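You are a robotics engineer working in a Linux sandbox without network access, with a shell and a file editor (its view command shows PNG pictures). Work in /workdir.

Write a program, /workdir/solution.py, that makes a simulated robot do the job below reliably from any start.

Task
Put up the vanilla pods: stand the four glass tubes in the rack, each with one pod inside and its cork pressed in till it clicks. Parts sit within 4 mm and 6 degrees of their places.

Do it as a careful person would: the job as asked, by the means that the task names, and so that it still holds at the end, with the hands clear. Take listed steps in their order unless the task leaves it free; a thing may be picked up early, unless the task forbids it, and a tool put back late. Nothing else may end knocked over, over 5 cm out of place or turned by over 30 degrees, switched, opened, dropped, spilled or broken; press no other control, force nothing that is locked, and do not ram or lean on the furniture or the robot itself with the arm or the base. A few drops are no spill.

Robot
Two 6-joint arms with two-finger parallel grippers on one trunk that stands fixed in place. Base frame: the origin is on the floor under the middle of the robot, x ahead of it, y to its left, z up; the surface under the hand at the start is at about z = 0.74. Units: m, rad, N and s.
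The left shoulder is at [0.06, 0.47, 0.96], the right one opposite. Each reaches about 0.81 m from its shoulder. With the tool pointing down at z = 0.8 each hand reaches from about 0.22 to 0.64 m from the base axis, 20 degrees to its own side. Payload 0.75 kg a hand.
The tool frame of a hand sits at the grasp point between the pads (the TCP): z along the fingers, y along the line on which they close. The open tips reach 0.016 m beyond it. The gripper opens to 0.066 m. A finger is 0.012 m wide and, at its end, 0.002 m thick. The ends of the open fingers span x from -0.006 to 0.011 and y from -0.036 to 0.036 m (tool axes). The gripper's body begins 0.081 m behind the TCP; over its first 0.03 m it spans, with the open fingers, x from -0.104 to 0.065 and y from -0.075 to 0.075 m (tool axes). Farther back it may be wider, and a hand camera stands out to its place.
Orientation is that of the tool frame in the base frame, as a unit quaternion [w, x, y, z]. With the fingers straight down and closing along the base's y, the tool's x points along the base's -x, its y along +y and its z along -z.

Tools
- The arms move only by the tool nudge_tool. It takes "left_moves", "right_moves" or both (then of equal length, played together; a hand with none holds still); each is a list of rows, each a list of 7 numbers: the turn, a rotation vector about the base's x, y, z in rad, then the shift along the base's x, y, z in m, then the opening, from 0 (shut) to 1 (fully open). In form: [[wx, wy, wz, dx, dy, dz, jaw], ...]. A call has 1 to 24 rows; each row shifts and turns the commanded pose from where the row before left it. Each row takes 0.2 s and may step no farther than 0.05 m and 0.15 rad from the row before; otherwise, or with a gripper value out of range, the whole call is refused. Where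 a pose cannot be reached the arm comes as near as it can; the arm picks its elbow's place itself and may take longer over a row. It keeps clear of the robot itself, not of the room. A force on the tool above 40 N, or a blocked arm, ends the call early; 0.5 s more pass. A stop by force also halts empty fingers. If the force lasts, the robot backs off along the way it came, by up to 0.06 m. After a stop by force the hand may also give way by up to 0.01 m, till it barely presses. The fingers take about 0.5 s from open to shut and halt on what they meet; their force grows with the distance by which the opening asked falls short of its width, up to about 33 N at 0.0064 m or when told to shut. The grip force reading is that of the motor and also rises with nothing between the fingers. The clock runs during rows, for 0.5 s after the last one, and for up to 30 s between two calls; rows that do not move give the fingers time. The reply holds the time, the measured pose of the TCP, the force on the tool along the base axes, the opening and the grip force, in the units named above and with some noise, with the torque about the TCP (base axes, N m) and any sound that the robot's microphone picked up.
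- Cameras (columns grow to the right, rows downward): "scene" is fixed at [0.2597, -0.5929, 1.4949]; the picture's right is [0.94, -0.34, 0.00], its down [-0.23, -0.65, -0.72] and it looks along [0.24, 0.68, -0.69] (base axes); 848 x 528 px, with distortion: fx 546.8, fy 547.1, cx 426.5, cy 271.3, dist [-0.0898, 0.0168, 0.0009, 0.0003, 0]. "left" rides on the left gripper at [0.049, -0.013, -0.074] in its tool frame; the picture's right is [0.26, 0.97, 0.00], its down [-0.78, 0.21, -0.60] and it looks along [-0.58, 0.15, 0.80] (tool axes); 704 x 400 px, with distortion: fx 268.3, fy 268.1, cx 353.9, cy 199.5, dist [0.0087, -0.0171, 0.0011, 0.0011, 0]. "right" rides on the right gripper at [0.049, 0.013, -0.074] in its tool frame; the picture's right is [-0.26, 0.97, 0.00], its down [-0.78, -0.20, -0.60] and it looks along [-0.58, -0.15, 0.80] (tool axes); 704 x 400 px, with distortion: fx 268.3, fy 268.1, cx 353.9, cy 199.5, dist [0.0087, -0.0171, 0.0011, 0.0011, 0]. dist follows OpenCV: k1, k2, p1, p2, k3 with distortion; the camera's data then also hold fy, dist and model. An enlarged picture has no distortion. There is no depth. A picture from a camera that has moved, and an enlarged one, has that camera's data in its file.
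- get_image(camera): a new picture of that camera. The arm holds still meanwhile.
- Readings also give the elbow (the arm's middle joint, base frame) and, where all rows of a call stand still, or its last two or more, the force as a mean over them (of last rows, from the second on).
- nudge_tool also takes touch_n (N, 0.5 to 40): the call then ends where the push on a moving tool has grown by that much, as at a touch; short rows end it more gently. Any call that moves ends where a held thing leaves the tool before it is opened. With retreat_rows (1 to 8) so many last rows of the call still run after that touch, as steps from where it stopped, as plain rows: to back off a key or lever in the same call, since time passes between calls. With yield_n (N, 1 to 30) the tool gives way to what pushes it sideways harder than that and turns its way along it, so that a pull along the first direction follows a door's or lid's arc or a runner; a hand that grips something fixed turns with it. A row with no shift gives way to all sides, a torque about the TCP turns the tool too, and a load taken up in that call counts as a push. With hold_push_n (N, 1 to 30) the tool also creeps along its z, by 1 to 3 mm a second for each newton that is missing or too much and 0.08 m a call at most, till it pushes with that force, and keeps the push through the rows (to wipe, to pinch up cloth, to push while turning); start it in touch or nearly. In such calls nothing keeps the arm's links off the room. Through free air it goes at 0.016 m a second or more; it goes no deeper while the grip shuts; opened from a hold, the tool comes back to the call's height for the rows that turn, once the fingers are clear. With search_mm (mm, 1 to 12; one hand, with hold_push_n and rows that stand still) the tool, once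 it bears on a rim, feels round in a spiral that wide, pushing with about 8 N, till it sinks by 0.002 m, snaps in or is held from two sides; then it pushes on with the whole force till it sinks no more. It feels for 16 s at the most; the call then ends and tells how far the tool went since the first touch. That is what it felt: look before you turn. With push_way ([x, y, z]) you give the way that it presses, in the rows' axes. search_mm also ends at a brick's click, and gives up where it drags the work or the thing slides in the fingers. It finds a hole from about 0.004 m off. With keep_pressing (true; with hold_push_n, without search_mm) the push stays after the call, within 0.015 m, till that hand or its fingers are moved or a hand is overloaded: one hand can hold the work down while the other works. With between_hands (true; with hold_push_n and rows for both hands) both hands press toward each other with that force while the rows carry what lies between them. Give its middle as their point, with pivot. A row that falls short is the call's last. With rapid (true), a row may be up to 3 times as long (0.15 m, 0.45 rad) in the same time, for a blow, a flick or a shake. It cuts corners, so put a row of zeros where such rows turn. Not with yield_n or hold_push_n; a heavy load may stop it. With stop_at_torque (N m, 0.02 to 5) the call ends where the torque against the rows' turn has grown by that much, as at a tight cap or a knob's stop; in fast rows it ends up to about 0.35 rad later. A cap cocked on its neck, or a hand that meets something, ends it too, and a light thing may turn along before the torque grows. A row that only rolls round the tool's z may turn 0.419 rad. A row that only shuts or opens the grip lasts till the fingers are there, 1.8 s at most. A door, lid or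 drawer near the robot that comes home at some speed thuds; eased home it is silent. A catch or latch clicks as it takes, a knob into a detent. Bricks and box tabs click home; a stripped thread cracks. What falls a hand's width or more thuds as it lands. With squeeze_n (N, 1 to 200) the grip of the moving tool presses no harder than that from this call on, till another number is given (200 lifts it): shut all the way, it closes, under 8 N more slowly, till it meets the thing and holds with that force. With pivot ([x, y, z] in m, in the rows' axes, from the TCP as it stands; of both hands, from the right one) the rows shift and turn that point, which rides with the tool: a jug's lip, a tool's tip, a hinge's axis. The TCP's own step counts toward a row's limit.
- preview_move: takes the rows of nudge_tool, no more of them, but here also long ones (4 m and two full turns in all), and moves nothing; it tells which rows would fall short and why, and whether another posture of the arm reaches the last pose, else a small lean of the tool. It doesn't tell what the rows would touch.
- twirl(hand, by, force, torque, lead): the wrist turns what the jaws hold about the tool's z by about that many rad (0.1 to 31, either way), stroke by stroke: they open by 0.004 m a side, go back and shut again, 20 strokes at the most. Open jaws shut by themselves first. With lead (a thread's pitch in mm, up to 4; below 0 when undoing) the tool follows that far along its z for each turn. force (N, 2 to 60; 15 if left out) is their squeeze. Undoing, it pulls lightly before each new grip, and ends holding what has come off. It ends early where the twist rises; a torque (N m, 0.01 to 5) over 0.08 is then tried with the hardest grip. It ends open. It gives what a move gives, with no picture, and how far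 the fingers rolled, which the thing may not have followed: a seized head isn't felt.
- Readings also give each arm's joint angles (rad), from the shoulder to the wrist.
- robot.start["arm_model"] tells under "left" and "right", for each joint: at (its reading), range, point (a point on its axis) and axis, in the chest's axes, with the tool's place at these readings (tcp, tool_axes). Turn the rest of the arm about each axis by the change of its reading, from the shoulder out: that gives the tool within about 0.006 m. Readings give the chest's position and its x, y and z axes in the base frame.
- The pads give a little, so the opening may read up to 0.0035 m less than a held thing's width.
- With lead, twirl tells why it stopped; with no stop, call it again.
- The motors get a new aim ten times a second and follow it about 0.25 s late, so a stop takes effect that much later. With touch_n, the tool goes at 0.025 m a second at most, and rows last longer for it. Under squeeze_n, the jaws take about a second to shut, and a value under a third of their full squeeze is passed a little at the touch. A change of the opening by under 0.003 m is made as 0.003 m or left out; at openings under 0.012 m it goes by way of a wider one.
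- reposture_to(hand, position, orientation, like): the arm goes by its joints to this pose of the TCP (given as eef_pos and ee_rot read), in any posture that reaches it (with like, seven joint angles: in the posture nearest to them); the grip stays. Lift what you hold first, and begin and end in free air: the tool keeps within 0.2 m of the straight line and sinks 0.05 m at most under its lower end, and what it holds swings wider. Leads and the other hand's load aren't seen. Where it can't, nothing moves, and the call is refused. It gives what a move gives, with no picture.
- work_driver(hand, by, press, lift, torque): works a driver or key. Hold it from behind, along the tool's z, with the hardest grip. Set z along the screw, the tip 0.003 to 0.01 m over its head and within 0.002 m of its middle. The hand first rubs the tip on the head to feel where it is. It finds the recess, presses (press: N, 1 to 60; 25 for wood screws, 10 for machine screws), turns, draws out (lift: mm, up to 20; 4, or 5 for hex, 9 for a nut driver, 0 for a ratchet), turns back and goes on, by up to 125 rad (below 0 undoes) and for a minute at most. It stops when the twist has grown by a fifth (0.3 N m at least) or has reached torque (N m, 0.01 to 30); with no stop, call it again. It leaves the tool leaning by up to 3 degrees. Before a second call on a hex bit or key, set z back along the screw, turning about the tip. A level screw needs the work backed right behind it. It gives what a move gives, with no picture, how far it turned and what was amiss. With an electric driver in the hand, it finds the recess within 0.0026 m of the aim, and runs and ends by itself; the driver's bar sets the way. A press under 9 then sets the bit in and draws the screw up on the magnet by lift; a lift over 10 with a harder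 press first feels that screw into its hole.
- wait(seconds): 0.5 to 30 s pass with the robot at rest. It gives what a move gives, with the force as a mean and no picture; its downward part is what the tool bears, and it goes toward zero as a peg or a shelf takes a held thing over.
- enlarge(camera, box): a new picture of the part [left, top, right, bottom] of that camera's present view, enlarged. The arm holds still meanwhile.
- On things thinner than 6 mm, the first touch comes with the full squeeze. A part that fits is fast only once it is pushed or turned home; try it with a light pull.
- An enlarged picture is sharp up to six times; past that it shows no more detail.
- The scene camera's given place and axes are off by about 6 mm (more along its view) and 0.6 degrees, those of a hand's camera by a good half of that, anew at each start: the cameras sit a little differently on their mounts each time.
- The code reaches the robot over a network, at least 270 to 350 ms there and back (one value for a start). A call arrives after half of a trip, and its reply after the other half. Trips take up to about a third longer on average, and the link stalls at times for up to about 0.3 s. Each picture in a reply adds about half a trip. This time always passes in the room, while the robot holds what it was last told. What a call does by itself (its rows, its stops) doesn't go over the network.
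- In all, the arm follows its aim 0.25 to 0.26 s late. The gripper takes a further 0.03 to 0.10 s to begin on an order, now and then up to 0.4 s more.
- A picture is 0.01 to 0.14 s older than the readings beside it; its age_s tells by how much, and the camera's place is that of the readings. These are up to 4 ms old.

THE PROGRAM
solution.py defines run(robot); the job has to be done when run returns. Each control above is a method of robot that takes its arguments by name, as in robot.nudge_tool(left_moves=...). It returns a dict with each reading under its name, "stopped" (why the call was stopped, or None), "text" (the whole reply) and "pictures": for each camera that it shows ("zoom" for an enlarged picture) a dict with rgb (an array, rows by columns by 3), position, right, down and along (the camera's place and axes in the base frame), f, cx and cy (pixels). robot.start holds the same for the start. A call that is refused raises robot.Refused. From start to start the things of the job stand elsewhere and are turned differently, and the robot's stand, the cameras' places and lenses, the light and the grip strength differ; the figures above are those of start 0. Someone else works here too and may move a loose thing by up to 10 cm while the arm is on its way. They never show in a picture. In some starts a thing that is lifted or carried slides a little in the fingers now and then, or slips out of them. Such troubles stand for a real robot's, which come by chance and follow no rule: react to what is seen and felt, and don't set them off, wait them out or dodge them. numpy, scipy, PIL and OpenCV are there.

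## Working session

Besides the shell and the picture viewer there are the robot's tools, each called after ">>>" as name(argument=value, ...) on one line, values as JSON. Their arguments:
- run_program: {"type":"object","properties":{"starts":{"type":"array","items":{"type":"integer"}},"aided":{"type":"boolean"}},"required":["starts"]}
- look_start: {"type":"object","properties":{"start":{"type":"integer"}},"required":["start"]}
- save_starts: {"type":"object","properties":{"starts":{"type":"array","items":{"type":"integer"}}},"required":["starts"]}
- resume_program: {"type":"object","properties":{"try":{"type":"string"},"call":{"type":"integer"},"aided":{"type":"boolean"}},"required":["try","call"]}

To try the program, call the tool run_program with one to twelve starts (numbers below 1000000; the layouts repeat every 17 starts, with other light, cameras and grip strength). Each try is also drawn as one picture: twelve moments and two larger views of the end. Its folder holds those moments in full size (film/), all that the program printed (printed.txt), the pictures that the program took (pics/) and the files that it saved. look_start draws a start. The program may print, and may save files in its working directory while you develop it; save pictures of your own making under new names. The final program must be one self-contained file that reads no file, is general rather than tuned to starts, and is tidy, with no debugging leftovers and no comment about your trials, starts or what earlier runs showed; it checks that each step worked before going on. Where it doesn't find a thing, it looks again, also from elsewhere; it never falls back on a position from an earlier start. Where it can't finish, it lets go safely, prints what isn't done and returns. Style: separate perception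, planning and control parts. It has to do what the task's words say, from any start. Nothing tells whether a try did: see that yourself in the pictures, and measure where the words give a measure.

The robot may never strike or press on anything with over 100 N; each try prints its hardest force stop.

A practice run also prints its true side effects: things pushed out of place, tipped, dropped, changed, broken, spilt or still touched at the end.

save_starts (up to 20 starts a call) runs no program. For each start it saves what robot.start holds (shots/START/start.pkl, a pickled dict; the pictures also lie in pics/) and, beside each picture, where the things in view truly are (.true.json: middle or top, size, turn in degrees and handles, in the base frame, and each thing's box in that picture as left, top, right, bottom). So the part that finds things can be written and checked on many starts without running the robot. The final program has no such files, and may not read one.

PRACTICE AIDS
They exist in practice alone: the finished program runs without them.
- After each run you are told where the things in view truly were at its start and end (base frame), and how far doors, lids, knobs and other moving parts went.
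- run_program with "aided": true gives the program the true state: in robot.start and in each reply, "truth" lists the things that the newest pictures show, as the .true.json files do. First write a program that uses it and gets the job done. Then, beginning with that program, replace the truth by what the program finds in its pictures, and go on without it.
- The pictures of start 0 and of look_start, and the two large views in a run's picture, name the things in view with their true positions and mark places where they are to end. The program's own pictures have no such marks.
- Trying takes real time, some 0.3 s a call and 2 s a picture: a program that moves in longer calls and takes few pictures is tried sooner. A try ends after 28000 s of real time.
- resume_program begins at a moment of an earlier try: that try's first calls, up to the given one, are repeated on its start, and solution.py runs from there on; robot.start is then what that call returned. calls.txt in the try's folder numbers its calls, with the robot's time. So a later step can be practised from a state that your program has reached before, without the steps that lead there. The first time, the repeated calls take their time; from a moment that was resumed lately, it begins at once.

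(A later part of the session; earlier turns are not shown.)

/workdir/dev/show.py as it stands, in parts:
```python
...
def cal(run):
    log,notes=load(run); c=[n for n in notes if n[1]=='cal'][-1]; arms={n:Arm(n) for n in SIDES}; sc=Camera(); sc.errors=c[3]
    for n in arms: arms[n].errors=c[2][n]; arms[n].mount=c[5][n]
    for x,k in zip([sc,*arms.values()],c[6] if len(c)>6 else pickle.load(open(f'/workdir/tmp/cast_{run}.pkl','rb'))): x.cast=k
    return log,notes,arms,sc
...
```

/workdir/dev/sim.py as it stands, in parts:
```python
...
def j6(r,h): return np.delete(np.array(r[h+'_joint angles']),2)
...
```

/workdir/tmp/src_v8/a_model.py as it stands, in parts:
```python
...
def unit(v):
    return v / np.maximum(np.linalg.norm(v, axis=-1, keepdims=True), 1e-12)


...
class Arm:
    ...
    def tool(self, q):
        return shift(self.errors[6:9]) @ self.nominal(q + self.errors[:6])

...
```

```bash
cd /workdir/dev; python show.py 025_start80 203 222 | cut -c1-170; echo; python show.py 025_start78 461 472 | cut -c1-170; grep -A14 "470 survey" ../runs/025_start78/spy.txt | cut -c1-150;  grep -B4 -A14 "SETBACK" ../runs/025_start74/spy.txt | cut -c1-150; grep -E 'moved (pod|tube) board' ../runs/025*/spy.txt
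```

```text
203 549 l 18 [474.  153.8 827.2] lag [ -1 -11  -8  -2   1   2] F [-14   5   2] w41.6 
204 553 l 17 [613.5 261.4 836.3] lag [  1 -18   5  -1  -9   8] F [-23   9   0] w41.6 
205 enlarge scene
206 enlarge left
207 558 l 7 [613.2 262.5 798.7] lag [  0 -22   0   0  -7   5] F [ 3 -2  2] w41.6 
208 560 l 4 [614.2 263.2 799.3] lag [  1 -21  -3   0  -4   5] F [12 -5  0] w41.6 
   settle 1 [-1.7 -0.7 -1.2] [-0.7  0.  -0.6] [0.2 0.2 0. ]
209 562 l 7 [613.6 262.8 769.8] lag [  0 -23  -4   0  -3   3] F [ 1 -1  0] w41.6 
210 564 l 4 [613.8 263.4 769.8] lag [  1 -21  -8   0   0   5] F [ 4 -1 -1] w41.6 
211 565 l 4 [616.1 262.5 775.1] lag [  1 -19   1   1  -5   5] F [ 9 -4  2] w41.6 
212 567 l 4 [612.4 263.9 766.6] lag [  1 -22 -16   0   5   5] F [-10   4  -2] w41.6 
213 569 l 4 [616.9 262.2 778.1] lag [  1 -19   8   0 -12   5] F [ 5 -1  3] w41.6 
214 570 l 4 [613.6 263.5 768.7] lag [  1 -21  -8   1   0   5] F [-7  3  0] w41.6 
215 572 l 4 [616.  262.5 774.2] lag [  1 -20   4   1  -7   5] F [ 8 -3  2] w41.6 
216 574 l 4 [612.9 263.7 767.2] lag [  1 -21 -15   1   6   5] F [-9  4 -1] w41.6 
217 575 l 4 [616.5 262.3 777.2] lag [  1 -19   6   1 -10   5] F [ 9 -4  2] w41.6 
   settle 8 [-1.2 -0.4 -2. ] [ 1.7 -0.8  5.3] [ 0.  -0.3  0. ]
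218 576 l 1 [615.7 262.7 776.6] lag [  1 -20  -2   0  -7   5] F [-15   7   1] w41.6 
219 578 l 2 [615.7 262.7 776.6] lag [  1 -20  -2   0  -7   5] F [-9  3  1] w41.6 
220 580 l 8 [611.8 263.5 820.6] lag [  0 -32 -14  -1   3   4] F [-2  0 -5] w41.6 
   > survey []
221 586 l 24 [ 255.   464.6 1041.5] lag [ 1 -1 -3  0 -4  2] F [ 3 -1  5] w0.0 

461 1227 r 21 [ 492.5 -166.1  842.1] lag [ -2 -17  -1   1  -2  -2] F [3 3 1] w40.0 
462 enlarge scene
463 enlarge right
464 1235 r 7 [ 495.6 -173.8  805.6] lag [ -2 -17 -10   0  -3 -10] F [-2 -2  0] w40.0 
   settle 0 [-0.9 -0.5  1.6] [-0.9 -0.5  1.6] [ 0.1 -0.1 -0.5]
465 1237 r 7 [ 504.2 -174.8  779.3] lag [  1 -17  -3   1   2  -2] F [ 2  2 -1] w40.0 
466 1239 r 4 [ 501.4 -176.8  776.7] lag [ -1 -20 -10   5  -1  -7] F [-7 -6  0] w40.0 
   settle 1 [2.7 1.  2.8] [-0.1 -0.9  0.1] [0.1 0.1 0.1]
467 1241 r 4 [ 501.5 -176.   777. ] lag [ -1 -20  -8   1  -1  -3] F [-4 -4  1] w0.0 
468 1242 r 1 [ 501.5 -176.   777. ] lag [ -1 -20  -9   2  -1  -6] F [-4 -4  0] w0.0 
469 1243 r 2 [ 501.9 -175.5  777.4] lag [ -1 -20  -7   1  -1  -4] F [-5 -4  0] w40.4 
470 1246 r 8 [ 491.1 -170.1  831.7] lag [ -1 -29  -5   3   2  -8] F [ 5  4 -3] w40.4 
   > survey []
471 1250 l 16 [ 388.7  290.8 1047.1] lag [ -2 -25  -1  -1  -3  -2] F [12 -2  2] w0.0 
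470 survey t=1246 cpu=219
477   rack [0.0 0.0 0.2]
490     hole 0 tube 0.46 cork 0.01 shadow ['s 0.39', 's 0.40', 's 0.41', 's 0.39', 'l 0.44', 'l 0.16']
490     hole 1 tube 0.41 cork 0.02 shadow ['s 0.31', 's 0.31', 's 0.32', 'l 0.45', 'l 0.36']
490     hole 2 tube 0.44 cork 0.02 shadow ['s 0.30', 's 0.31', 's 0.31', 'l 0.45', 'l 0.43']
490     hole 3 tube 0.43 cork 0.48 shadow ['s 0.30', 's 0.29', 's 0.29', 'l 0.13', 'l 0.34']
490   world rack [ 0.393  0.033 -0.173]  tp|tp|tp|tpc
490     cork 0.51 at[536.3 -225.9 761.6] tilt 1; 0.50 at[631.1 -369.2 752.9] tilt 1; 0.26 at[452.2 312.4 760.4] tilt 121
490 fetch cork 2 t=1294 cpu=244
490   chose right [536.3 -225.9 761.6] lean 30 angle 30
495   near cork 0.66 moved 0.5 at[536.0 -225.9 761.8] tilt 0
499   width 26.4
499 put_in right 2 t=1348 cpu=252
504    reg left True [2.0 -1.0 -0.2] head -105
508    reg left True [-0.5 -1.1 1.1] head 0
139 fetch tube 2 t=401 cpu=82
139   chose left [588.9 386.6 767.0] lean 0 angle 90
143   near tube 0.43 moved 0.9 at[589.2 386.4 767.1] tilt 90
149     stopped in row 5 (left hand): the held thing left the tool; the commanded pose is now the measured o [12. -2.  1.] [ 0. -0. -1.]
152 SETBACK in fetch the left arm stopped: stopped in row 5 (left hand): the held thing left the tool; the commanded pose is now the measured one
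152 survey t=430 cpu=85
158   rack [-0.1 -0.1 -2.1]
171     hole 3 tube 0.45 cork 0.00 shadow ['s 0.04', 's 0.04', 's 0.04', 'l 0.04', 'l 0.04']
171   world rack [ 0.404  0.019 -0.115]  |||t
171     tube 0.42 at[587.2 386.1 767.1] tilt 90; 0.39 at[570.1 264.7 767.1] tilt 90; 0.35 at[579.4 324.1 766.9] tilt 90
171     pod 0.67 at[605.2 -179.4 763.1] tilt 90; 0.65 at[604.8 -231.1 762.8] tilt 90; 0.60 at[604.7 -283.0 762.6] tilt 90; 0.58 at[605.7 -127.3 762.9]
171     cork 0.55 at[480.6 -177.9 761.6] tilt 1; 0.54 at[436.0 -149.4 752.5] tilt 4; 0.45 at[379.2 -300.9 752.1] tilt 180; 0.36 at[675.2 -325.4 752.0]
171 fetch tube 2 t=476 cpu=118
171 search tube t=476 cpu=118
177   chose left [569.9 264.3 767.1] lean 5 angle 95
180   near tube 0.37 moved 0.5 at[570.2 264.2 767.1] tilt 90
187   width 22.4
187 put_in left 2 t=548 cpu=125
193    reg right True [-0.1 0.3 0.1] head 142
../runs/025_start78/spy.txt:100   moved pod board [ 0.003 -0.001 -0.004]
```

```bash
cd /workdir/dev; cat spy.py | sed -n 1,200p | grep -n -i "settle" ; cat > t90.py <<'EOF'
from show import *
import glob,collections
H=collections.Counter(); 
for d in sorted(glob.glob('/workdir/runs/02[2-5]_*')):
    run=os.path.basename(d)
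    try: log,notes,arms,sc=cal(run)
    except Exception as e: print(run,'x'); continue
    for n in notes:
        if n[1]=='settle':
            H[n[2]]+=1
            if n[2]>=6:
                i=n[0]; h='left' if 'left_moves' in log[i][1] else 'right'
                P=np.array([arms[h].tool(j6(log[k][2],h))[:3,3] for k in range(i-n[2]+1,i+1)]); D=np.diff(P,axis=0)*1e3
                print(run,i,n[2],n[3] if np.isscalar(n[3]) else '',(n[4]*1e3).round(1),'end',(n[5]*1e3).round(1),'steps',np.linalg.norm(D,axis=1).round(1),'cos',[round(float(unit(a)@unit(b)),1) for a,b in zip(D,D[1:])])
print(sorted(H.items()))
EOF
python t90.py
```

```text
94:_settle=Hand.settle
95:def settle(self,pose,point=np.zeros(3),tolerance=.001):
96:    n=len(REC.log); e0=(carry(self.pose,point[None])-carry(pose,point[None]))[0]; _settle(self,pose,point,tolerance)
97:    REC.note('settle',len(REC.log)-n,tolerance,e0,(carry(self.pose,point[None])-carry(pose,point[None]))[0],turn_between(pose,self.pose))
98:Hand.settle=settle
022_start54 194 8 0.0007 [ 2.  -1.1  5.5] end [0.7 0.1 0.5] steps [0.7 1.6 1.8 0.  1.4 1.2 1.1] cos [-1.0, -1.0, 0.0, 0.0, 0.7, -1.0]
022_start54 229 7 0.0007 [-0.   1.4 -0.3] end [-0.2 -0.3  0.5] steps [2.7 2.2 1.  0.  2.  0.8] cos [-0.9, -0.8, 0.0, 0.0, -0.5]
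022_start54 268 7 0.0007 [ 0.6 -0.3  1.8] end [-0.2 -0.4  0.1] steps [0.6 0.6 0.  1.2 1.2 1.1] cos [0.6, 0.0, 0.0, 0.1, -0.9]
022_start54 327 8 0.0007 [-1.1  1.2  5.7] end [-0.2 -0.4  0.8] steps [2.9 0.  0.4 1.4 0.  0.  0.2] cos [0.0, 0.0, -0.9, 0.0, 0.0, 0.0]
022_start54 379 6 0.001 [-2.4  0.7 -1.4] end [ 0.3 -0.1  0.9] steps [2.1 2.6 4.4 2.  2.2] cos [-0.6, -0.5, -1.0, -0.7]
022_start54 401 6 0.0007 [-1.6 -0.1  3.1] end [ 0.  -0.3  0.3] steps [0.  0.7 0.8 1.7 0.6] cos [0.0, 0.1, 0.0, -0.8]
022_start54 515 8 0.0007 [ 0.5 -0.6 -7.4] end [1.2 0.1 1.2] steps [8.5 3.2 2.  1.2 1.9 1.6 1.3] cos [-0.9, -0.9, -0.2, -1.0, -0.8, -0.3]
022_start54 550 8 0.0007 [0.3 1.1 1.8] end [-0.4 -0.1  0.7] steps [1.8 2.  1.2 1.7 2.1 1.5 0.3] cos [-0.9, -0.9, -0.9, -1.0, -0.8, -1.0]
022_start54 640 8 0.0007 [-0.5 -0.3 -2.1] end [ 0.4 -0.9 -0.8] steps [1.6 0.6 0.  0.3 1.6 0.4 0.1] cos [-0.9, 0.0, 0.0, 0.0, -0.7, -0.6]
022_start56 345 8 0.0007 [-0.6 -0.6  3. ] end [0.3 0.  1.4] steps [1.  2.4 1.6 0.  0.  0.  0.8] cos [-0.3, -0.3, 0.0, 0.0, 0.0, 0.0]
022_start56 433 8 0.0007 [-0.3  0.5 -1. ] end [ 1.2 -0.   0.7] steps [2.  2.2 0.6 2.6 0.8 1.6 1.5] cos [0.2, 0.5, -0.9, -0.2, -0.5, -0.6]
022_start57 186 6 0.001 [-0.5  2.4  1.7] end [-0.5  0.6  0.4] steps [1.2 2.7 1.  1.6 0.4] cos [-0.4, -1.0, 0.4, -0.5]
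022_start57 340 8 0.0007 [-0.9 -0.1  4.8] end [ 0.2 -0.3  0.8] steps [5.8 0.8 1.2 3.7 0.3 1.7 1.1] cos [0.9, -0.4, -0.3, -0.8, 0.8, -1.0]
022_start57 379 6 0.0007 [-0.1  0.7  1.5] end [ 0.5 -0.3  0.1] steps [2.  1.2 1.8 3.5 1.6] cos [-0.7, -0.8, -0.8, -0.8]
022_start57 419 8 0.0007 [ 1.6 -0.9  3.8] end [-0.2 -0.3  0.4] steps [1.4 1.1 1.2 2.2 1.8 0.4 0. ] cos [0.4, -1.0, 0.2, -1.0, -1.0, 0.0]
022_start57 470 8 0.0007 [-0.6  1.7 -1.6] end [ 0.2 -0.9  0.4] steps [1.8 0.8 1.4 0.  1.6 0.4 1.8] cos [-0.9, 0.2, 0.0, 0.0, 0.0, -0.2]
022_start60 138 8 0.0007 [ 1.1 -0.7  3.5] end [-0.3  0.8  0.1] steps [1.9 1.9 0.4 0.  0.2 0.5 0.7] cos [-0.8, -0.9, 0.0, 0.0, 0.1, 0.4]
022_start60 271 6 0.001 [-1.3  1.3 -3.5] end [ 0.2 -0.5 -0.1] steps [0.4 4.4 4.3 1.3 1.9] cos [-0.7, -1.0, -1.0, 0.2]
022_start60 293 7 0.0007 [ 1.2 -1.1  3. ] end [-0.1 -0.4  0.5] steps [1.3 2.3 1.6 0.  0.4 1.2] cos [-1.0, 0.3, 0.0, 0.0, 0.0]
022_start60 492 7 0.0007 [1.4 1.2 1.6] end [0.1 0.2 0. ] steps [0.  1.3 2.6 2.4 0.4 0.3] cos [0.0, -0.9, -1.0, -0.0, 0.0]
022_start60 529 6 0.0015 [-1.9 -1.7 -6.5] end [ 0.3 -0.   1.5] steps [2.  5.8 0.4 0.6 1. ] cos [0.6, 0.2, -1.0, -0.2]
022_start60 549 8 0.0007 [ 0.7 -2.5 -8.3] end [ 1.1 -0.1  1.3] steps [8.4 0.  1.8 2.4 0.6 3.5 1.3] cos [0.0, 0.0, 1.0, 0.7, -0.6, -0.6]
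022_start60 580 7 0.0007 [ 1.3 -0.3  1.5] end [-0.2 -0.3  0.5] steps [1.8 1.3 0.  1.4 2.5 1.4] cos [-0.8, 0.0, 0.0, -0.4, -1.0]
022_start60 644 8 0.0007 [ 0.6 -0.6 -7.1] end [ 0.7 -0.3  1.5] steps [3.5 0.  2.5 2.2 2.8 3.5 2.7] cos [0.0, 0.0, -0.8, -0.6, -0.8, -0.9]
022_start65 82 6 0.001 [-0.7 -1.9 -3.5] end [0.1 0.1 0.9] steps [1.6 1.6 2.2 1.1 3.1] cos [0.5, -0.9, 0.1, 0.3]
022_start65 246 8 0.0007 [-1.  -0.3  2.8] end [ 1.4 -1.1  2.3] steps [2.2 0.7 1.4 0.4 0.4 2.2 1.4] cos [-0.9, -0.2, -0.6, -0.7, 0.2, -0.4]
022_start65 318 8 0.0007 [-1.2 -0.3  4.3] end [-1.5  1.   0.3] steps [0.8 0.3 1.8 0.8 1.4 0.  1.8] cos [1.0, 0.8, -0.7, -0.0, 0.0, 0.0]
022_start65 401 6 0.001 [-1.5  2.1  3.8] end [-0.  -0.2  1.4] steps [2.1 0.8 0.6 3.  2.9] cos [-0.0, -0.7, -0.0, -0.9]
022_start65 436 8 0.001 [-2.   0.2 -4.9] end [-2.4 -1.5 -4.4] steps [1.9 1.7 3.8 1.3 0.3 0.6 0. ] cos [1.0, -0.9, -0.9, 0.5, -0.2, 0.0]
022_start65 475 8 0.001 [-2.7 -1.5 -2. ] end [-2.7 -2.5 -4.3] steps [1.9 1.9 1.5 1.1 2.8 3.2 1.7] cos [-0.3, -0.7, -0.3, -0.7, -0.9, 0.2]
022_start65 516 8 0.0015 [-6.   2.7 -5.8] end [-2.2 -2.2 -5.1] steps [2.4 2.8 0.7 0.5 1.6 3.1 2. ] cos [0.8, -0.6, 0.3, 0.4, -0.9, -0.9]
022_start65 525 8 0.001 [-2.  -1.2 -2.3] end [-2.1 -1.1 -1.9] steps [1.3 1.3 1.8 0.7 0.3 0.4 0.5] cos [-0.1, -0.4, -0.2, -0.3, 0.7, 1.0]
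022_start65 548 7 0.0007 [-1.4 -0.7  3.8] end [ 0.2 -0.1 -0.5] steps [0.9 2.1 0.6 0.9 1.4 2.2] cos [-0.1, -0.8, 0.7, -0.9, -0.9]
022_start65 609 7 0.001 [-1.1  2.8 -0.6] end [-0.5  0.5 -0. ] steps [1.2 1.3 0.2 1.  1.1 1.4] cos [0.2, 0.1, -0.2, -0.9, -1.0]
022_start65 709 7 0.001 [-2.9  2.1  0.1] end [-0.1 -0.2 -1.3] steps [0.  0.4 0.  1.9 2.5 1.4] cos [0.0, 0.0, 0.0, -0.9, -0.6]
022_start65 771 8 0.0007 [-1.9  0.2 -6.5] end [-0.4  0.1 -0.9] steps [1.6 2.4 0.5 2.7 3.5 2.1 1.3] cos [0.1, -0.3, 0.4, -1.0, -0.8, 0.3]
022_start65 790 8 0.001 [-1.6 -0.6 -0.5] end [-1.2  0.1 -2.3] steps [0.1 0.5 0.6 0.7 0.5 0.8 1.4] cos [0.0, 0.5, -0.9, 0.7, -0.5, -0.3]
022_start65 827 7 0.001 [ 1.4  2.  -3.3] end [0.8 0.  0.5] steps [2.  4.8 3.7 1.3 5.6 2.1] cos [-0.3, -0.9, 0.4, -0.4, -0.7]
022_start66 134 8 0.0007 [ 0.3 -0.8  3. ] end [ 0.7  0.1 -0.5] steps [2.2 0.9 1.8 0.4 0.5 1.9 2.4] cos [0.2, -0.8, -0.9, 0.7, 0.3, -0.9]
022_start66 201 8 0.0007 [ 0.5 -0.4  4.5] end [-0.  -0.3  0.7] steps [1.  0.  1.5 0.2 2.6 2.1 1.2] cos [0.0, 0.0, -0.4, 1.0, -0.8, -0.5]
022_start66 323 8 0.0007 [0.6 0.3 5.1] end [-0.8  0.2  0.5] steps [0.  1.4 0.4 2.  0.7 0.9 0.9] cos [0.0, 0.3, -0.0, -1.0, 0.6, -0.9]
022_start66 396 8 0.0007 [-0.  -1.4 -0.4] end [0.9 0.7 0.9] steps [1.3 2.4 1.5 2.6 1.8 0.4 1.2] cos [-1.0, -0.1, -0.0, -0.8, 0.2, -0.7]
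022_start66 451 8 0.0007 [-0.1 -0.8  2.2] end [1.2 0.1 0.1] steps [0.7 0.5 2.4 3.8 2.3 0.6 1.7] cos [-0.0, 0.3, -1.0, -0.9, -0.1, 1.0]
022_start66 513 8 0.001 [-5.1  0.8  2.8] end [-0.3  0.7 -0. ] steps [1.2 3.  2.  1.8 1.8 2.2 1.5] cos [-0.5, -0.7, -0.7, -1.0, -1.0, -0.9]
022_start66 560 8 0.0007 [-0.5 -1.4  0.1] end [-0.6 -0.1  1. ] steps [0.3 1.3 1.3 0.8 2.6 1.  0.4] cos [-0.3, -0.8, 0.7, -0.6, -0.1, -0.8]
022_start68 130 8 0.0007 [-0.5  2.4  0.9] end [ 0.9  0.4 -0.7] steps [1.9 1.7 1.6 0.8 0.  2.  2. ] cos [-0.3, -0.6, 0.7, 0.0, 0.0, -1.0]
022_start68 275 8 0.0007 [0.7 0.4 4. ] end [-0.5 -0.2  1.3] steps [0.  0.  0.  1.3 1.2 1.6 0. ] cos [0.0, 0.0, 0.0, 0.9, -0.8, 0.0]
022_start68 295 6 0.001 [ 0.9 -0.3  1.4] end [0.1 0.1 0.8] steps [2.6 2.6 1.9 1.8 0.9] cos [-0.9, -0.6, 0.4, -0.5]
022_start68 307 6 0.001 [-0.2  2.1 -0.8] end [-0.4  0.6 -0.3] steps [1.2 2.4 2.7 3.2 1.4] cos [0.4, -0.9, -0.1, -0.8]
022_start68 320 6 0.0007 [0.7 1.1 5.8] end [ 0.1 -0.2 -0.3] steps [0.7 2.5 0.  0.8 0.4] cos [0.3, 0.0, 0.0, -1.0]
022_start68 343 7 0.001 [1.4 1.  7.7] end [ 0.6 -0.1  1.1] steps [7.7 1.2 5.  2.9 2.2 0.7] cos [-0.8, 0.8, -0.9, -0.9, -0.9]
022_start68 452 8 0.0007 [-0.6 -0.5 -9.9] end [-1.5 -0.1 -0.6] steps [0.9 0.7 5.7 2.3 1.6 2.1 2.8] cos [0.7, 0.7, -0.6, -0.6, -0.2, -0.6]
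022_start68 481 8 0.001 [-2.9 -0.4  1.4] end [-2.1 -0.9 -1.9] steps [4.2 0.6 3.2 1.5 1.8 1.5 4. ] cos [0.2, -0.5, -0.4, -0.8, -0.5, -0.5]
022_start68 525 8 0.0007 [ 1.1 -0.3 -1. ] end [ 0.2 -0.4  0.6] steps [1.6 1.6 1.8 1.9 0.5 1.2 0.4] cos [-0.6, -0.9, -0.7, -0.2, 0.7, -1.0]
023_start35 282 8 0.0007 [-1.   1.2  4.8] end [-0.1  0.1  0.1] steps [2.  1.1 0.7 0.4 0.  0.  0.5] cos [-0.7, 0.7, -0.9, 0.0, 0.0, 0.0]
023_start35 436 8 0.0007 [ 0.8 -0.3 -1.8] end [ 0.7 -0.4 -0. ] steps [0.6 2.2 0.9 0.  1.3 0.6 0.9] cos [0.9, -0.9, 0.0, 0.0, 0.3, 0.2]
023_start35 501 8 0.0007 [ 0.  -0.8 -4. ] end [-0.6  0.6  0.3] steps [2.5 4.4 1.1 1.  2.7 1.5 1.6] cos [0.8, -0.7, -0.6, -0.3, -0.7, -0.8]
023_start38 220 8 0.0007 [0.7 0.4 1. ] end [ 0.6 -0.7 -0. ] steps [2.3 0.6 1.4 0.  0.  0.  0. ] cos [0.3, 0.0, 0.0, 0.0, 0.0, 0.0]
023_start38 313 8 0.0007 [ 0.1 -0.5  3.4] end [ 0.1 -0.5  0.1] steps [0.8 0.5 1.  0.4 1.7 3.1 2.6] cos [1.0, -0.3, 0.9, -0.5, -0.4, -0.8]
023_start38 378 6 0.0007 [ 0.5 -0.5  1.5] end [ 0.3 -0.3  0.5] steps [1.5 0.5 1.5 2.2 1. ] cos [0.5, -1.0, -0.4, -1.0]
023_start42 116 7 0.001 [ 0.2 -0.4  2.9] end [ 0.1 -0.4  0.2] steps [6.1 3.1 4.7 2.4 1.1 1.9] cos [-1.0, 0.9, -0.7, -0.9, -0.3]
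023_start42 189 8 0.001 [-0.1  0.9  1.8] end [-0.2  0.   0.7] steps [0.4 1.5 3.  4.4 3.9 1.1 1.6] cos [0.6, 0.8, -1.0, -1.0, 0.7, -0.6]
023_start42 236 7 0.001 [ 2.6 -2.3  6.7] end [-0.4  0.3  0.6] steps [2.9 0.5 0.6 0.  1.6 0.9] cos [-0.7, 0.3, 0.0, 0.0, -1.0]
023_start42 347 7 0.001 [-2.  -1.  -2.4] end [ 0.6 -0.3  0.4] steps [1.7 1.3 1.5 4.5 3.5 1.9] cos [0.1, -0.9, 1.0, -1.0, -1.0]
023_start42 585 7 0.0007 [0.8 0.2 2.5] end [0.2 0.  0.3] steps [1.5 2.  2.4 1.6 1.  2.7] cos [-0.6, -0.9, -0.5, 0.6, -0.8]
023_start42 753 8 0.0007 [-1.2  1.9 -4.2] end [ 0.4 -0.3 -0.3] steps [0.9 2.2 2.5 1.2 3.8 3.7 1.4] cos [0.2, -0.6, -0.9, 0.8, -1.0, -0.7]
023_start57 159 8 0.0007 [0.7 1.4 2.6] end [-0.8  0.7 -0.9] steps [1.8 0.4 0.  0.  0.  0.8 1.2] cos [-1.0, 0.0, 0.0, 0.0, 0.0, 0.8]
023_start57 313 8 0.0007 [2.2 0.7 7.3] end [-0.4 -0.2  1.3] steps [4.  2.4 1.5 1.7 1.6 0.  0. ] cos [-0.6, -1.0, -1.0, -0.8, 0.0, 0.0]
023_start57 388 8 0.0007 [-0.2 -0.9  3.2] end [ 0.1 -0.3  1.1] steps [1.5 1.6 1.  1.5 1.8 1.4 0. ] cos [-0.7, -0.5, 0.1, -0.9, -0.9, 0.0]
023_start57 501 7 0.0007 [ 0.8 -0.3 -2.9] end [-0.   0.1 -0.3] steps [4.9 2.  1.  0.9 1.4 0.9] cos [-0.3, -0.5, 0.3, 0.2, -1.0]
023_start57 617 6 0.0007 [ 1.7 -1.6  1.4] end [-0.  -0.2  0.8] steps [0.9 0.3 0.  1.5 1.2] cos [-0.7, 0.0, 0.0, -1.0]
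023_start65 187 7 0.001 [-3.  -0.6  2.2] end [ 0.6 -0.3  0.2] steps [2.4 1.8 7.1 2.9 0.  1.6] cos [-0.9, -0.7, -0.9, 0.0, 0.0]
023_start65 225 8 0.001 [-0.5 -0.3 -1.8] end [-0.5  0.1 -1.6] steps [0.2 0.6 4.3 1.2 1.3 7.1 2.5] cos [-0.0, 0.8, 0.2, -0.9, -0.3, -1.0]
023_start65 263 7 0.001 [0.2 0.4 1.4] end [-0.7  0.  -0.6] steps [5.3 4.9 1.7 2.4 1.4 1.4] cos [-1.0, 0.0, -0.9, -0.7, 1.0]
023_start65 331 6 0.001 [-1.3  1.4 -2. ] end [-0.1  0.9 -0.1] steps [0.6 3.9 1.1 0.  1.1] cos [-0.7, -0.7, 0.0, 0.0]
023_start65 363 6 0.001 [-1.3  0.1  1.3] end [-0.2  0.6  1.3] steps [0.5 0.3 3.3 3.2 0.9] cos [0.5, -0.1, -1.0, -0.4]
023_start65 387 7 0.0007 [0.1 1.8 5.8] end [-0.4 -0.  -0.4] steps [0.5 0.4 4.2 1.5 2.2 1.5] cos [-0.7, 0.2, -0.3, 0.8, -0.6]
023_start65 496 7 0.001 [ 1.1 -0.8 -2.6] end [-0.4  0.3 -1. ] steps [0.4 1.2 0.4 1.7 1.9 1.4] cos [0.0, -0.0, 0.9, -1.0, -1.0]
023_start65 507 6 0.001 [-2.6  0.4 -1.9] end [-0.2  0.5 -0.3] steps [2.4 2.8 1.4 3.  2.2] cos [0.6, -0.8, -0.4, -1.0]
023_start65 549 8 0.0007 [ 1.2  0.6 -4.1] end [-0.7  1.4  0.7] steps [0.  2.4 0.3 1.  1.7 0.8 1.8] cos [0.0, 0.3, -0.6, -0.8, 0.1, -0.8]
024_start69 165 8 0.0007 [-0.3  0.7 -0.3] end [-0.4  0.3  0.3] steps [0.  0.9 0.  0.  1.  1.3 0.7] cos [0.0, 0.0, 0.0, 0.0, -0.8, -0.5]
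024_start69 234 6 0.0007 [-1.7 -1.1  2.3] end [ 0.4  0.2 -0.2] steps [1.4 0.4 0.  0.  0.5] cos [0.1, 0.0, 0.0, 0.0]
024_start69 436 6 0.001 [-2.7  0.1 -1.1] end [ 0.1 -0.4 -0. ] steps [1.3 4.4 1.2 0.9 2.7] cos [-0.6, 0.1, 0.8, -0.8]
024_start69 472 8 0.0007 [ 0.5  1.3 -1.9] end [0.5 0.5 1.5] steps [2.9 0.6 1.3 2.4 1.9 0.9 1.2] cos [-0.8, 0.5, -0.9, -0.8, -0.8, 0.9]
024_start69 637 6 0.0015 [ 0.8  0.5 -9.8] end [ 0.3  0.3 -0.2] steps [3.7 1.  5.2 1.5 2.6] cos [0.6, 0.5, -0.3, -0.2]
024_start71 257 6 0.0007 [2.5 0.  2.8] end [ 0.4 -0.   0.1] steps [1.3 0.5 0.9 1.8 1.6] cos [-0.2, -0.9, -0.2, -0.6]
024_start71 347 8 0.0007 [ 0.8 -0.4  1.6] end [-0.4  0.1 -0.1] steps [1.5 1.8 0.3 2.  2.2 1.7 0.4] cos [-0.9, -0.8, 0.7, -0.9, -1.0, 0.2]
024_start71 391 8 0.0007 [-0.1 -0.6  2.7] end [ 1.2 -0.3  0.9] steps [0.4 0.  0.  1.8 0.  1.4 2. ] cos [0.0, 0.0, 0.0, 0.0, 0.0, -0.8]
024_start71 505 6 0.001 [ 0.1 -2.1 -2.1] end [-0.1 -0.1 -1.4] steps [6.3 2.2 2.2 2.5 1.5] cos [-0.8, -0.9, -0.9, -0.9]
024_start71 638 8 0.0007 [ 0.4  2.8 -1.3] end [-0.6  0.5  0.2] steps [1.3 0.  0.  1.  1.8 1.  2.2] cos [0.0, 0.0, 0.0, 0.4, -0.8, 0.3]
024_start72 118 6 0.001 [ 2.3  0.4 -0.5] end [ 0.6 -0.4  0.4] steps [1.2 3.3 2.3 3.3 3.6] cos [0.1, -0.7, -0.9, -1.0]
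024_start72 198 8 0.001 [-0.8 -0.7  3.9] end [ 1.3 -0.6  5.2] steps [1.8 3.1 1.6 0.4 1.  4.1 8.7] cos [0.6, -0.8, -0.4, -0.5, 0.5, -1.0]
024_start72 298 8 0.0007 [ 0.7  0.5 -1.4] end [0.4 0.  0.2] steps [0.8 0.2 1.2 0.  0.  1.4 1. ] cos [1.0, -0.0, 0.0, 0.0, 0.0, -1.0]
024_start72 676 6 0.001 [1.2 0.9 4.6] end [0.3 0.1 0.1] steps [5.1 3.6 3.2 0.7 3. ] cos [-0.9, 0.9, -0.2, 0.4]
024_start72 742 7 0.0007 [ 0.9  0.7 -0. ] end [0.5 0.3 0.2] steps [1.2 1.4 0.4 1.1 2.  2.2] cos [-0.5, -0.5, -0.8, 0.0, -0.9]
024_start72 946 8 0.0007 [-1.4  1.3  1. ] end [-0.6 -1.1 -1.6] steps [1.8 1.7 1.7 1.4 2.  1.5 1. ] cos [-1.0, -0.8, -0.9, 0.3, -1.0, -0.3]
024_start72 1012 6 0.001 [-3.5 -1.3 -0. ] end [-0.6 -0.   0.5] steps [0.  1.9 0.5 0.7 1.5] cos [0.0, 0.1, 0.4, 0.5]
024_start73 289 8 0.0007 [-0.6  0.   5.8] end [-0.5 -0.2  0.8] steps [1.7 3.3 1.  2.8 1.5 2.  0.7] cos [0.3, 0.7, -0.5, -0.9, -0.7, -0.4]
024_start73 325 8 0.0007 [ 0.3 -0.6  5.3] end [ 0.5 -0.6 -0. ] steps [3.  0.9 0.  1.9 1.  1.3 0.4] cos [0.3, 0.0, 0.0, 0.1, -0.5, -1.0]
024_start73 470 8 0.0007 [ 0.6 -0.8  0.4] end [-0.   0.6 -0.7] steps [1.  2.3 0.8 0.8 4.2 1.1 1.8] cos [-0.2, -0.8, -0.0, -0.7, -0.1, -0.7]
024_start74 188 8 0.0007 [-0.8  0.8  3. ] end [ 0.8 -0.1  1.2] steps [1.1 0.  0.  0.  0.  1.1 0.4] cos [0.0, 0.0, 0.0, 0.0, 0.0, -0.7]
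024_start74 462 6 0.001 [-3.9 -1.2 -1.8] end [-0.4  0.2 -0.2] steps [2.8 3.2 1.8 0.6 2.4] cos [-0.7, -0.8, 0.9, -0.2]
024_start75 187 6 0.001 [-0.6  3.1 -3. ] end [ 0.1 -0.1 -0.7] steps [3.8 0.  1.5 1.9 0.7] cos [0.0, 0.0, -1.0, -0.8]
024_start75 202 8 0.0007 [0.4 0.4 3.6] end [0.  0.3 0.3] steps [0.  1.7 0.  0.  0.  2.7 2.2] cos [0.0, 0.0, 0.0, 0.0, 0.0, -1.0]
024_start75 531 8 0.0007 [-0.4 -0.9 -1.1] end [ 0.9 -0.3  0.9] steps [4.2 2.2 1.9 2.  1.  3.  1.7] cos [-0.9, 0.0, -0.8, 0.2, -0.8, -0.7]
024_start75 563 8 0.0007 [ 1.6  0.6 -1.8] end [-0.2 -0.5 -0.3] steps [4.4 4.4 1.4 3.5 1.2 4.8 2.7] cos [-1.0, 0.6, -0.6, 0.2, -0.3, -1.0]
024_start75 596 7 0.0007 [ 0.4  0.4 -2.2] end [ 0.3  0.2 -0.3] steps [1.5 0.5 1.4 0.  0.  1. ] cos [0.9, -0.9, 0.0, 0.0, 0.0]
024_start77 118 8 0.001 [ 0.7  0.2 -2.7] end [0.1 0.1 1.1] steps [1.4 1.2 1.  5.6 0.7 7.  5.1] cos [-0.5, 0.9, -0.7, -0.8, 0.8, -1.0]
024_start77 320 8 0.0007 [0.7 0.5 5.2] end [ 0.3 -0.6  0. ] steps [1.7 0.7 0.8 0.4 0.9 0.4 0. ] cos [0.4, 0.9, 0.8, -0.2, -0.5, 0.0]
024_start77 427 8 0.001 [-1.   0.1  7.2] end [ 0.1 -0.5  0. ] steps [2.9 1.2 1.3 0.  0.4 2.  1.2] cos [-1.0, 0.7, 0.0, 0.0, 1.0, -1.0]
024_start77 477 8 0.001 [-1.  -0.3  2.5] end [-0.1 -0.2  3.4] steps [3.8 2.6 1.4 2.1 1.3 3.5 2.1] cos [-0.7, -0.9, -0.8, -0.5, -0.8, 0.5]
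024_start77 577 8 0.0007 [-0.3  0.9  1.8] end [-0.4 -0.2 -0.5] steps [1.9 2.8 2.2 2.4 0.4 1.7 1.3] cos [-0.9, -0.7, -0.3, -0.8, 0.6, -0.9]
025_start72 241 8 0.0007 [-1.2  1.3  1.2] end [ 0.2 -0.5  1.1] steps [1.8 0.4 0.  0.  1.3 0.  0.7] cos [0.8, 0.0, 0.0, 0.0, 0.0, 0.0]
025_start72 450 8 0.0007 [ 0.9  1.1 -1.7] end [1.2 0.5 1.5] steps [2.4 2.2 0.6 0.  2.4 0.5 3.3] cos [0.3, -0.4, 0.0, 0.0, -0.7, 0.5]
025_start74 324 8 0.0007 [ 2.1 -0.6  5.7] end [ 1.1 -0.   0. ] steps [2.  1.3 1.7 1.3 1.4 2.1 2.4] cos [-0.8, -0.6, -0.7, -0.9, 0.5, -0.7]
025_start76 306 6 0.0007 [ 0.7 -0.7  3.8] end [ 0.2 -0.5  0. ] steps [1.7 3.1 1.3 1.9 1.4] cos [-0.8, -0.9, 0.7, -0.8]
025_start76 417 8 0.001 [-1.6  0.4  0.8] end [-0.6 -0.3  0.3] steps [2.  3.4 1.9 2.2 1.9 2.  1.4] cos [-0.3, 0.4, -0.7, -0.2, -0.6, -0.9]
025_start76 456 8 0.0007 [ 2.6 -0.6  2.6] end [-0.2 -0.6 -1.2] steps [1.8 1.8 2.4 1.8 2.1 3.  0.8] cos [0.6, -1.0, -1.0, -0.9, -0.8, -0.4]
025_start76 475 6 0.001 [-0.6  0.1  1.4] end [-0.  -0.7  1. ] steps [0.  0.2 2.1 1.9 1.8] cos [0.0, -1.0, -0.4, -1.0]
025_start76 562 7 0.0007 [1.  0.3 0.7] end [0.  0.5 0.5] steps [1.7 0.  0.  0.  2.1 2. ] cos [0.0, 0.0, 0.0, 0.0, -0.8]
025_start78 132 8 0.001 [ 1.8 -2.6 -0.8] end [ 0.7  0.3 -1.2] steps [0.  0.6 2.2 1.8 0.  1.7 1.7] cos [0.0, 0.6, -0.4, 0.0, 0.0, -0.7]
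025_start78 174 6 0.0007 [0.5 0.3 3.4] end [-0.2 -0.2  0.3] steps [2.8 1.3 1.4 0.4 0.6] cos [-0.4, 0.0, -1.0, -0.3]
025_start78 332 6 0.0007 [3.8 0.3 5.8] end [-0.4  0.1  0.2] steps [1.8 1.1 1.6 0.4 1.4] cos [0.5, -1.0, -0.9, 0.6]
025_start78 454 6 0.0007 [ 1.4 -1.1  1.1] end [-0.   0.2 -0.9] steps [0.5 2.7 1.2 2.8 0.6] cos [-1.0, 0.4, -0.7, -0.7]
025_start78 545 6 0.0007 [-0.3 -0.7 -0.5] end [ 0.1 -0.7 -0.1] steps [0.9 2.4 0.  2.6 1.9] cos [-0.2, 0.0, 0.0, -0.9]
025_start78 624 8 0.001 [ 0.4 -3.9 -2.2] end [-0.1  0.   0.6] steps [2.1 2.4 2.  1.4 1.8 2.4 1. ] cos [-0.9, -0.8, 0.1, -0.2, -0.9, -1.0]
025_start79 132 8 0.0007 [-0.5  0.9  2. ] end [ 0.3 -0.   1.6] steps [1.9 1.7 1.7 0.4 0.  0.4 0.8] cos [-0.5, -0.8, -0.9, 0.0, 0.0, -0.1]
025_start79 216 6 0.001 [-1.7 -0.6 -3.6] end [ 0.7 -0.4 -0.4] steps [5.5 2.6 0.9 1.6 2.5] cos [0.6, -0.9, 0.1, -0.7]
025_start79 432 8 0.001 [-1.8  1.4  1.4] end [-0.4 -0.3 -1.1] steps [3.1 1.4 0.8 3.3 2.1 2.8 1.1] cos [-0.2, -0.4, 0.2, -0.9, -0.2, -0.6]
025_start79 445 8 0.0007 [-0.8  0.7 -7.6] end [-0.2 -0.1  0.2] steps [7.1 0.6 4.5 1.5 0.  0.  0.5] cos [-0.5, 0.3, -0.9, 0.0, 0.0, 0.0]
025_start79 480 8 0.0007 [-1.2  1.   2.5] end [ 0.3 -0.2 -0.7] steps [2.5 2.8 0.3 0.  2.1 1.6 0.3] cos [0.6, -0.7, 0.0, 0.0, -0.9, -0.2]
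025_start79 547 8 0.0007 [-0.8 -0.1 -1.4] end [-0.5  0.2 -0.1] steps [0.6 0.2 0.6 1.3 0.7 2.3 1.6] cos [-0.8, 0.4, -0.6, -0.1, -0.8, -0.9]
025_start80 164 7 0.0007 [1.1 0.1 2.6] end [ 0.3 -0.2 -0.1] steps [1.5 1.9 2.1 1.8 0.4 0.4] cos [1.0, -0.1, -0.5, -1.0, 1.0]
025_start80 217 8 0.001 [-1.2 -0.4 -2. ] end [ 1.7 -0.8  5.3] steps [ 5.8  9.4 12.4 10.   6.1  7.8 10.7] cos [-1.0, -1.0, -1.0, -1.0, -1.0, -1.0]
025_start80 323 8 0.0007 [-0.1 -0.7  2.2] end [-0.6  0.2 -0.6] steps [3.1 1.2 0.4 1.4 0.  2.  1.9] cos [-0.6, 0.9, 0.5, 0.0, 0.0, -0.7]
025_start80 393 8 0.0007 [0.2 0.4 3.2] end [-1.4 -0.2  1.1] steps [3.1 1.8 1.4 0.4 0.6 0.8 1.7] cos [-0.7, -1.0, -1.0, 1.0, 0.7, -0.4]
025_start80 434 8 0.0007 [-1.   0.3  3.2] end [-0.8 -0.4  0.7] steps [1.1 1.9 2.2 3.  1.3 1.4 0. ] cos [-1.0, -0.0, -0.2, -1.0, 0.3, 0.0]
025_start81 137 8 0.0007 [-1.   1.2 -1. ] end [0.9 0.2 0.8] steps [1.3 1.7 0.9 1.5 0.  0.  0. ] cos [-0.7, -0.9, 0.4, 0.0, 0.0, 0.0]
025_start81 176 8 0.0007 [-1.4 -0.4  0.1] end [-0.5 -0.7  0.4] steps [0.  0.  1.4 0.  0.  1.6 0. ] cos [0.0, 0.0, 0.0, 0.0, 0.0, 0.0]
025_start81 356 7 0.0007 [ 0.5 -0.2  5.3] end [-0.  -0.   0.3] steps [0.  2.5 0.  2.6 1.3 1.2] cos [0.0, 0.0, 0.0, -1.0, 0.1]
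025_start81 390 8 0.0007 [-0.2 -0.4  0.9] end [-0.   0.2  0.8] steps [0.  0.7 2.  0.9 0.  2.3 0.8] cos [0.0, -0.8, 0.5, 0.0, 0.0, -1.0]
025_start81 471 8 0.0007 [-0.8  0.4  1.8] end [-1.1 -0.  -1.6] steps [3.7 0.9 1.  0.3 0.6 3.3 4.1] cos [-0.7, -0.2, -0.0, -1.0, -0.3, -0.9]
025_start81 501 6 0.0007 [-0.1 -0.9  1.9] end [ 0.3  0.3 -0.7] steps [1.3 1.1 1.8 1.6 1.7] cos [-0.8, 0.4, 0.2, -0.9]
[(0, 274), (1, 473), (2, 282), (3, 200), (4, 108), (5, 41), (6, 34), (7, 24), (8, 85)]
```

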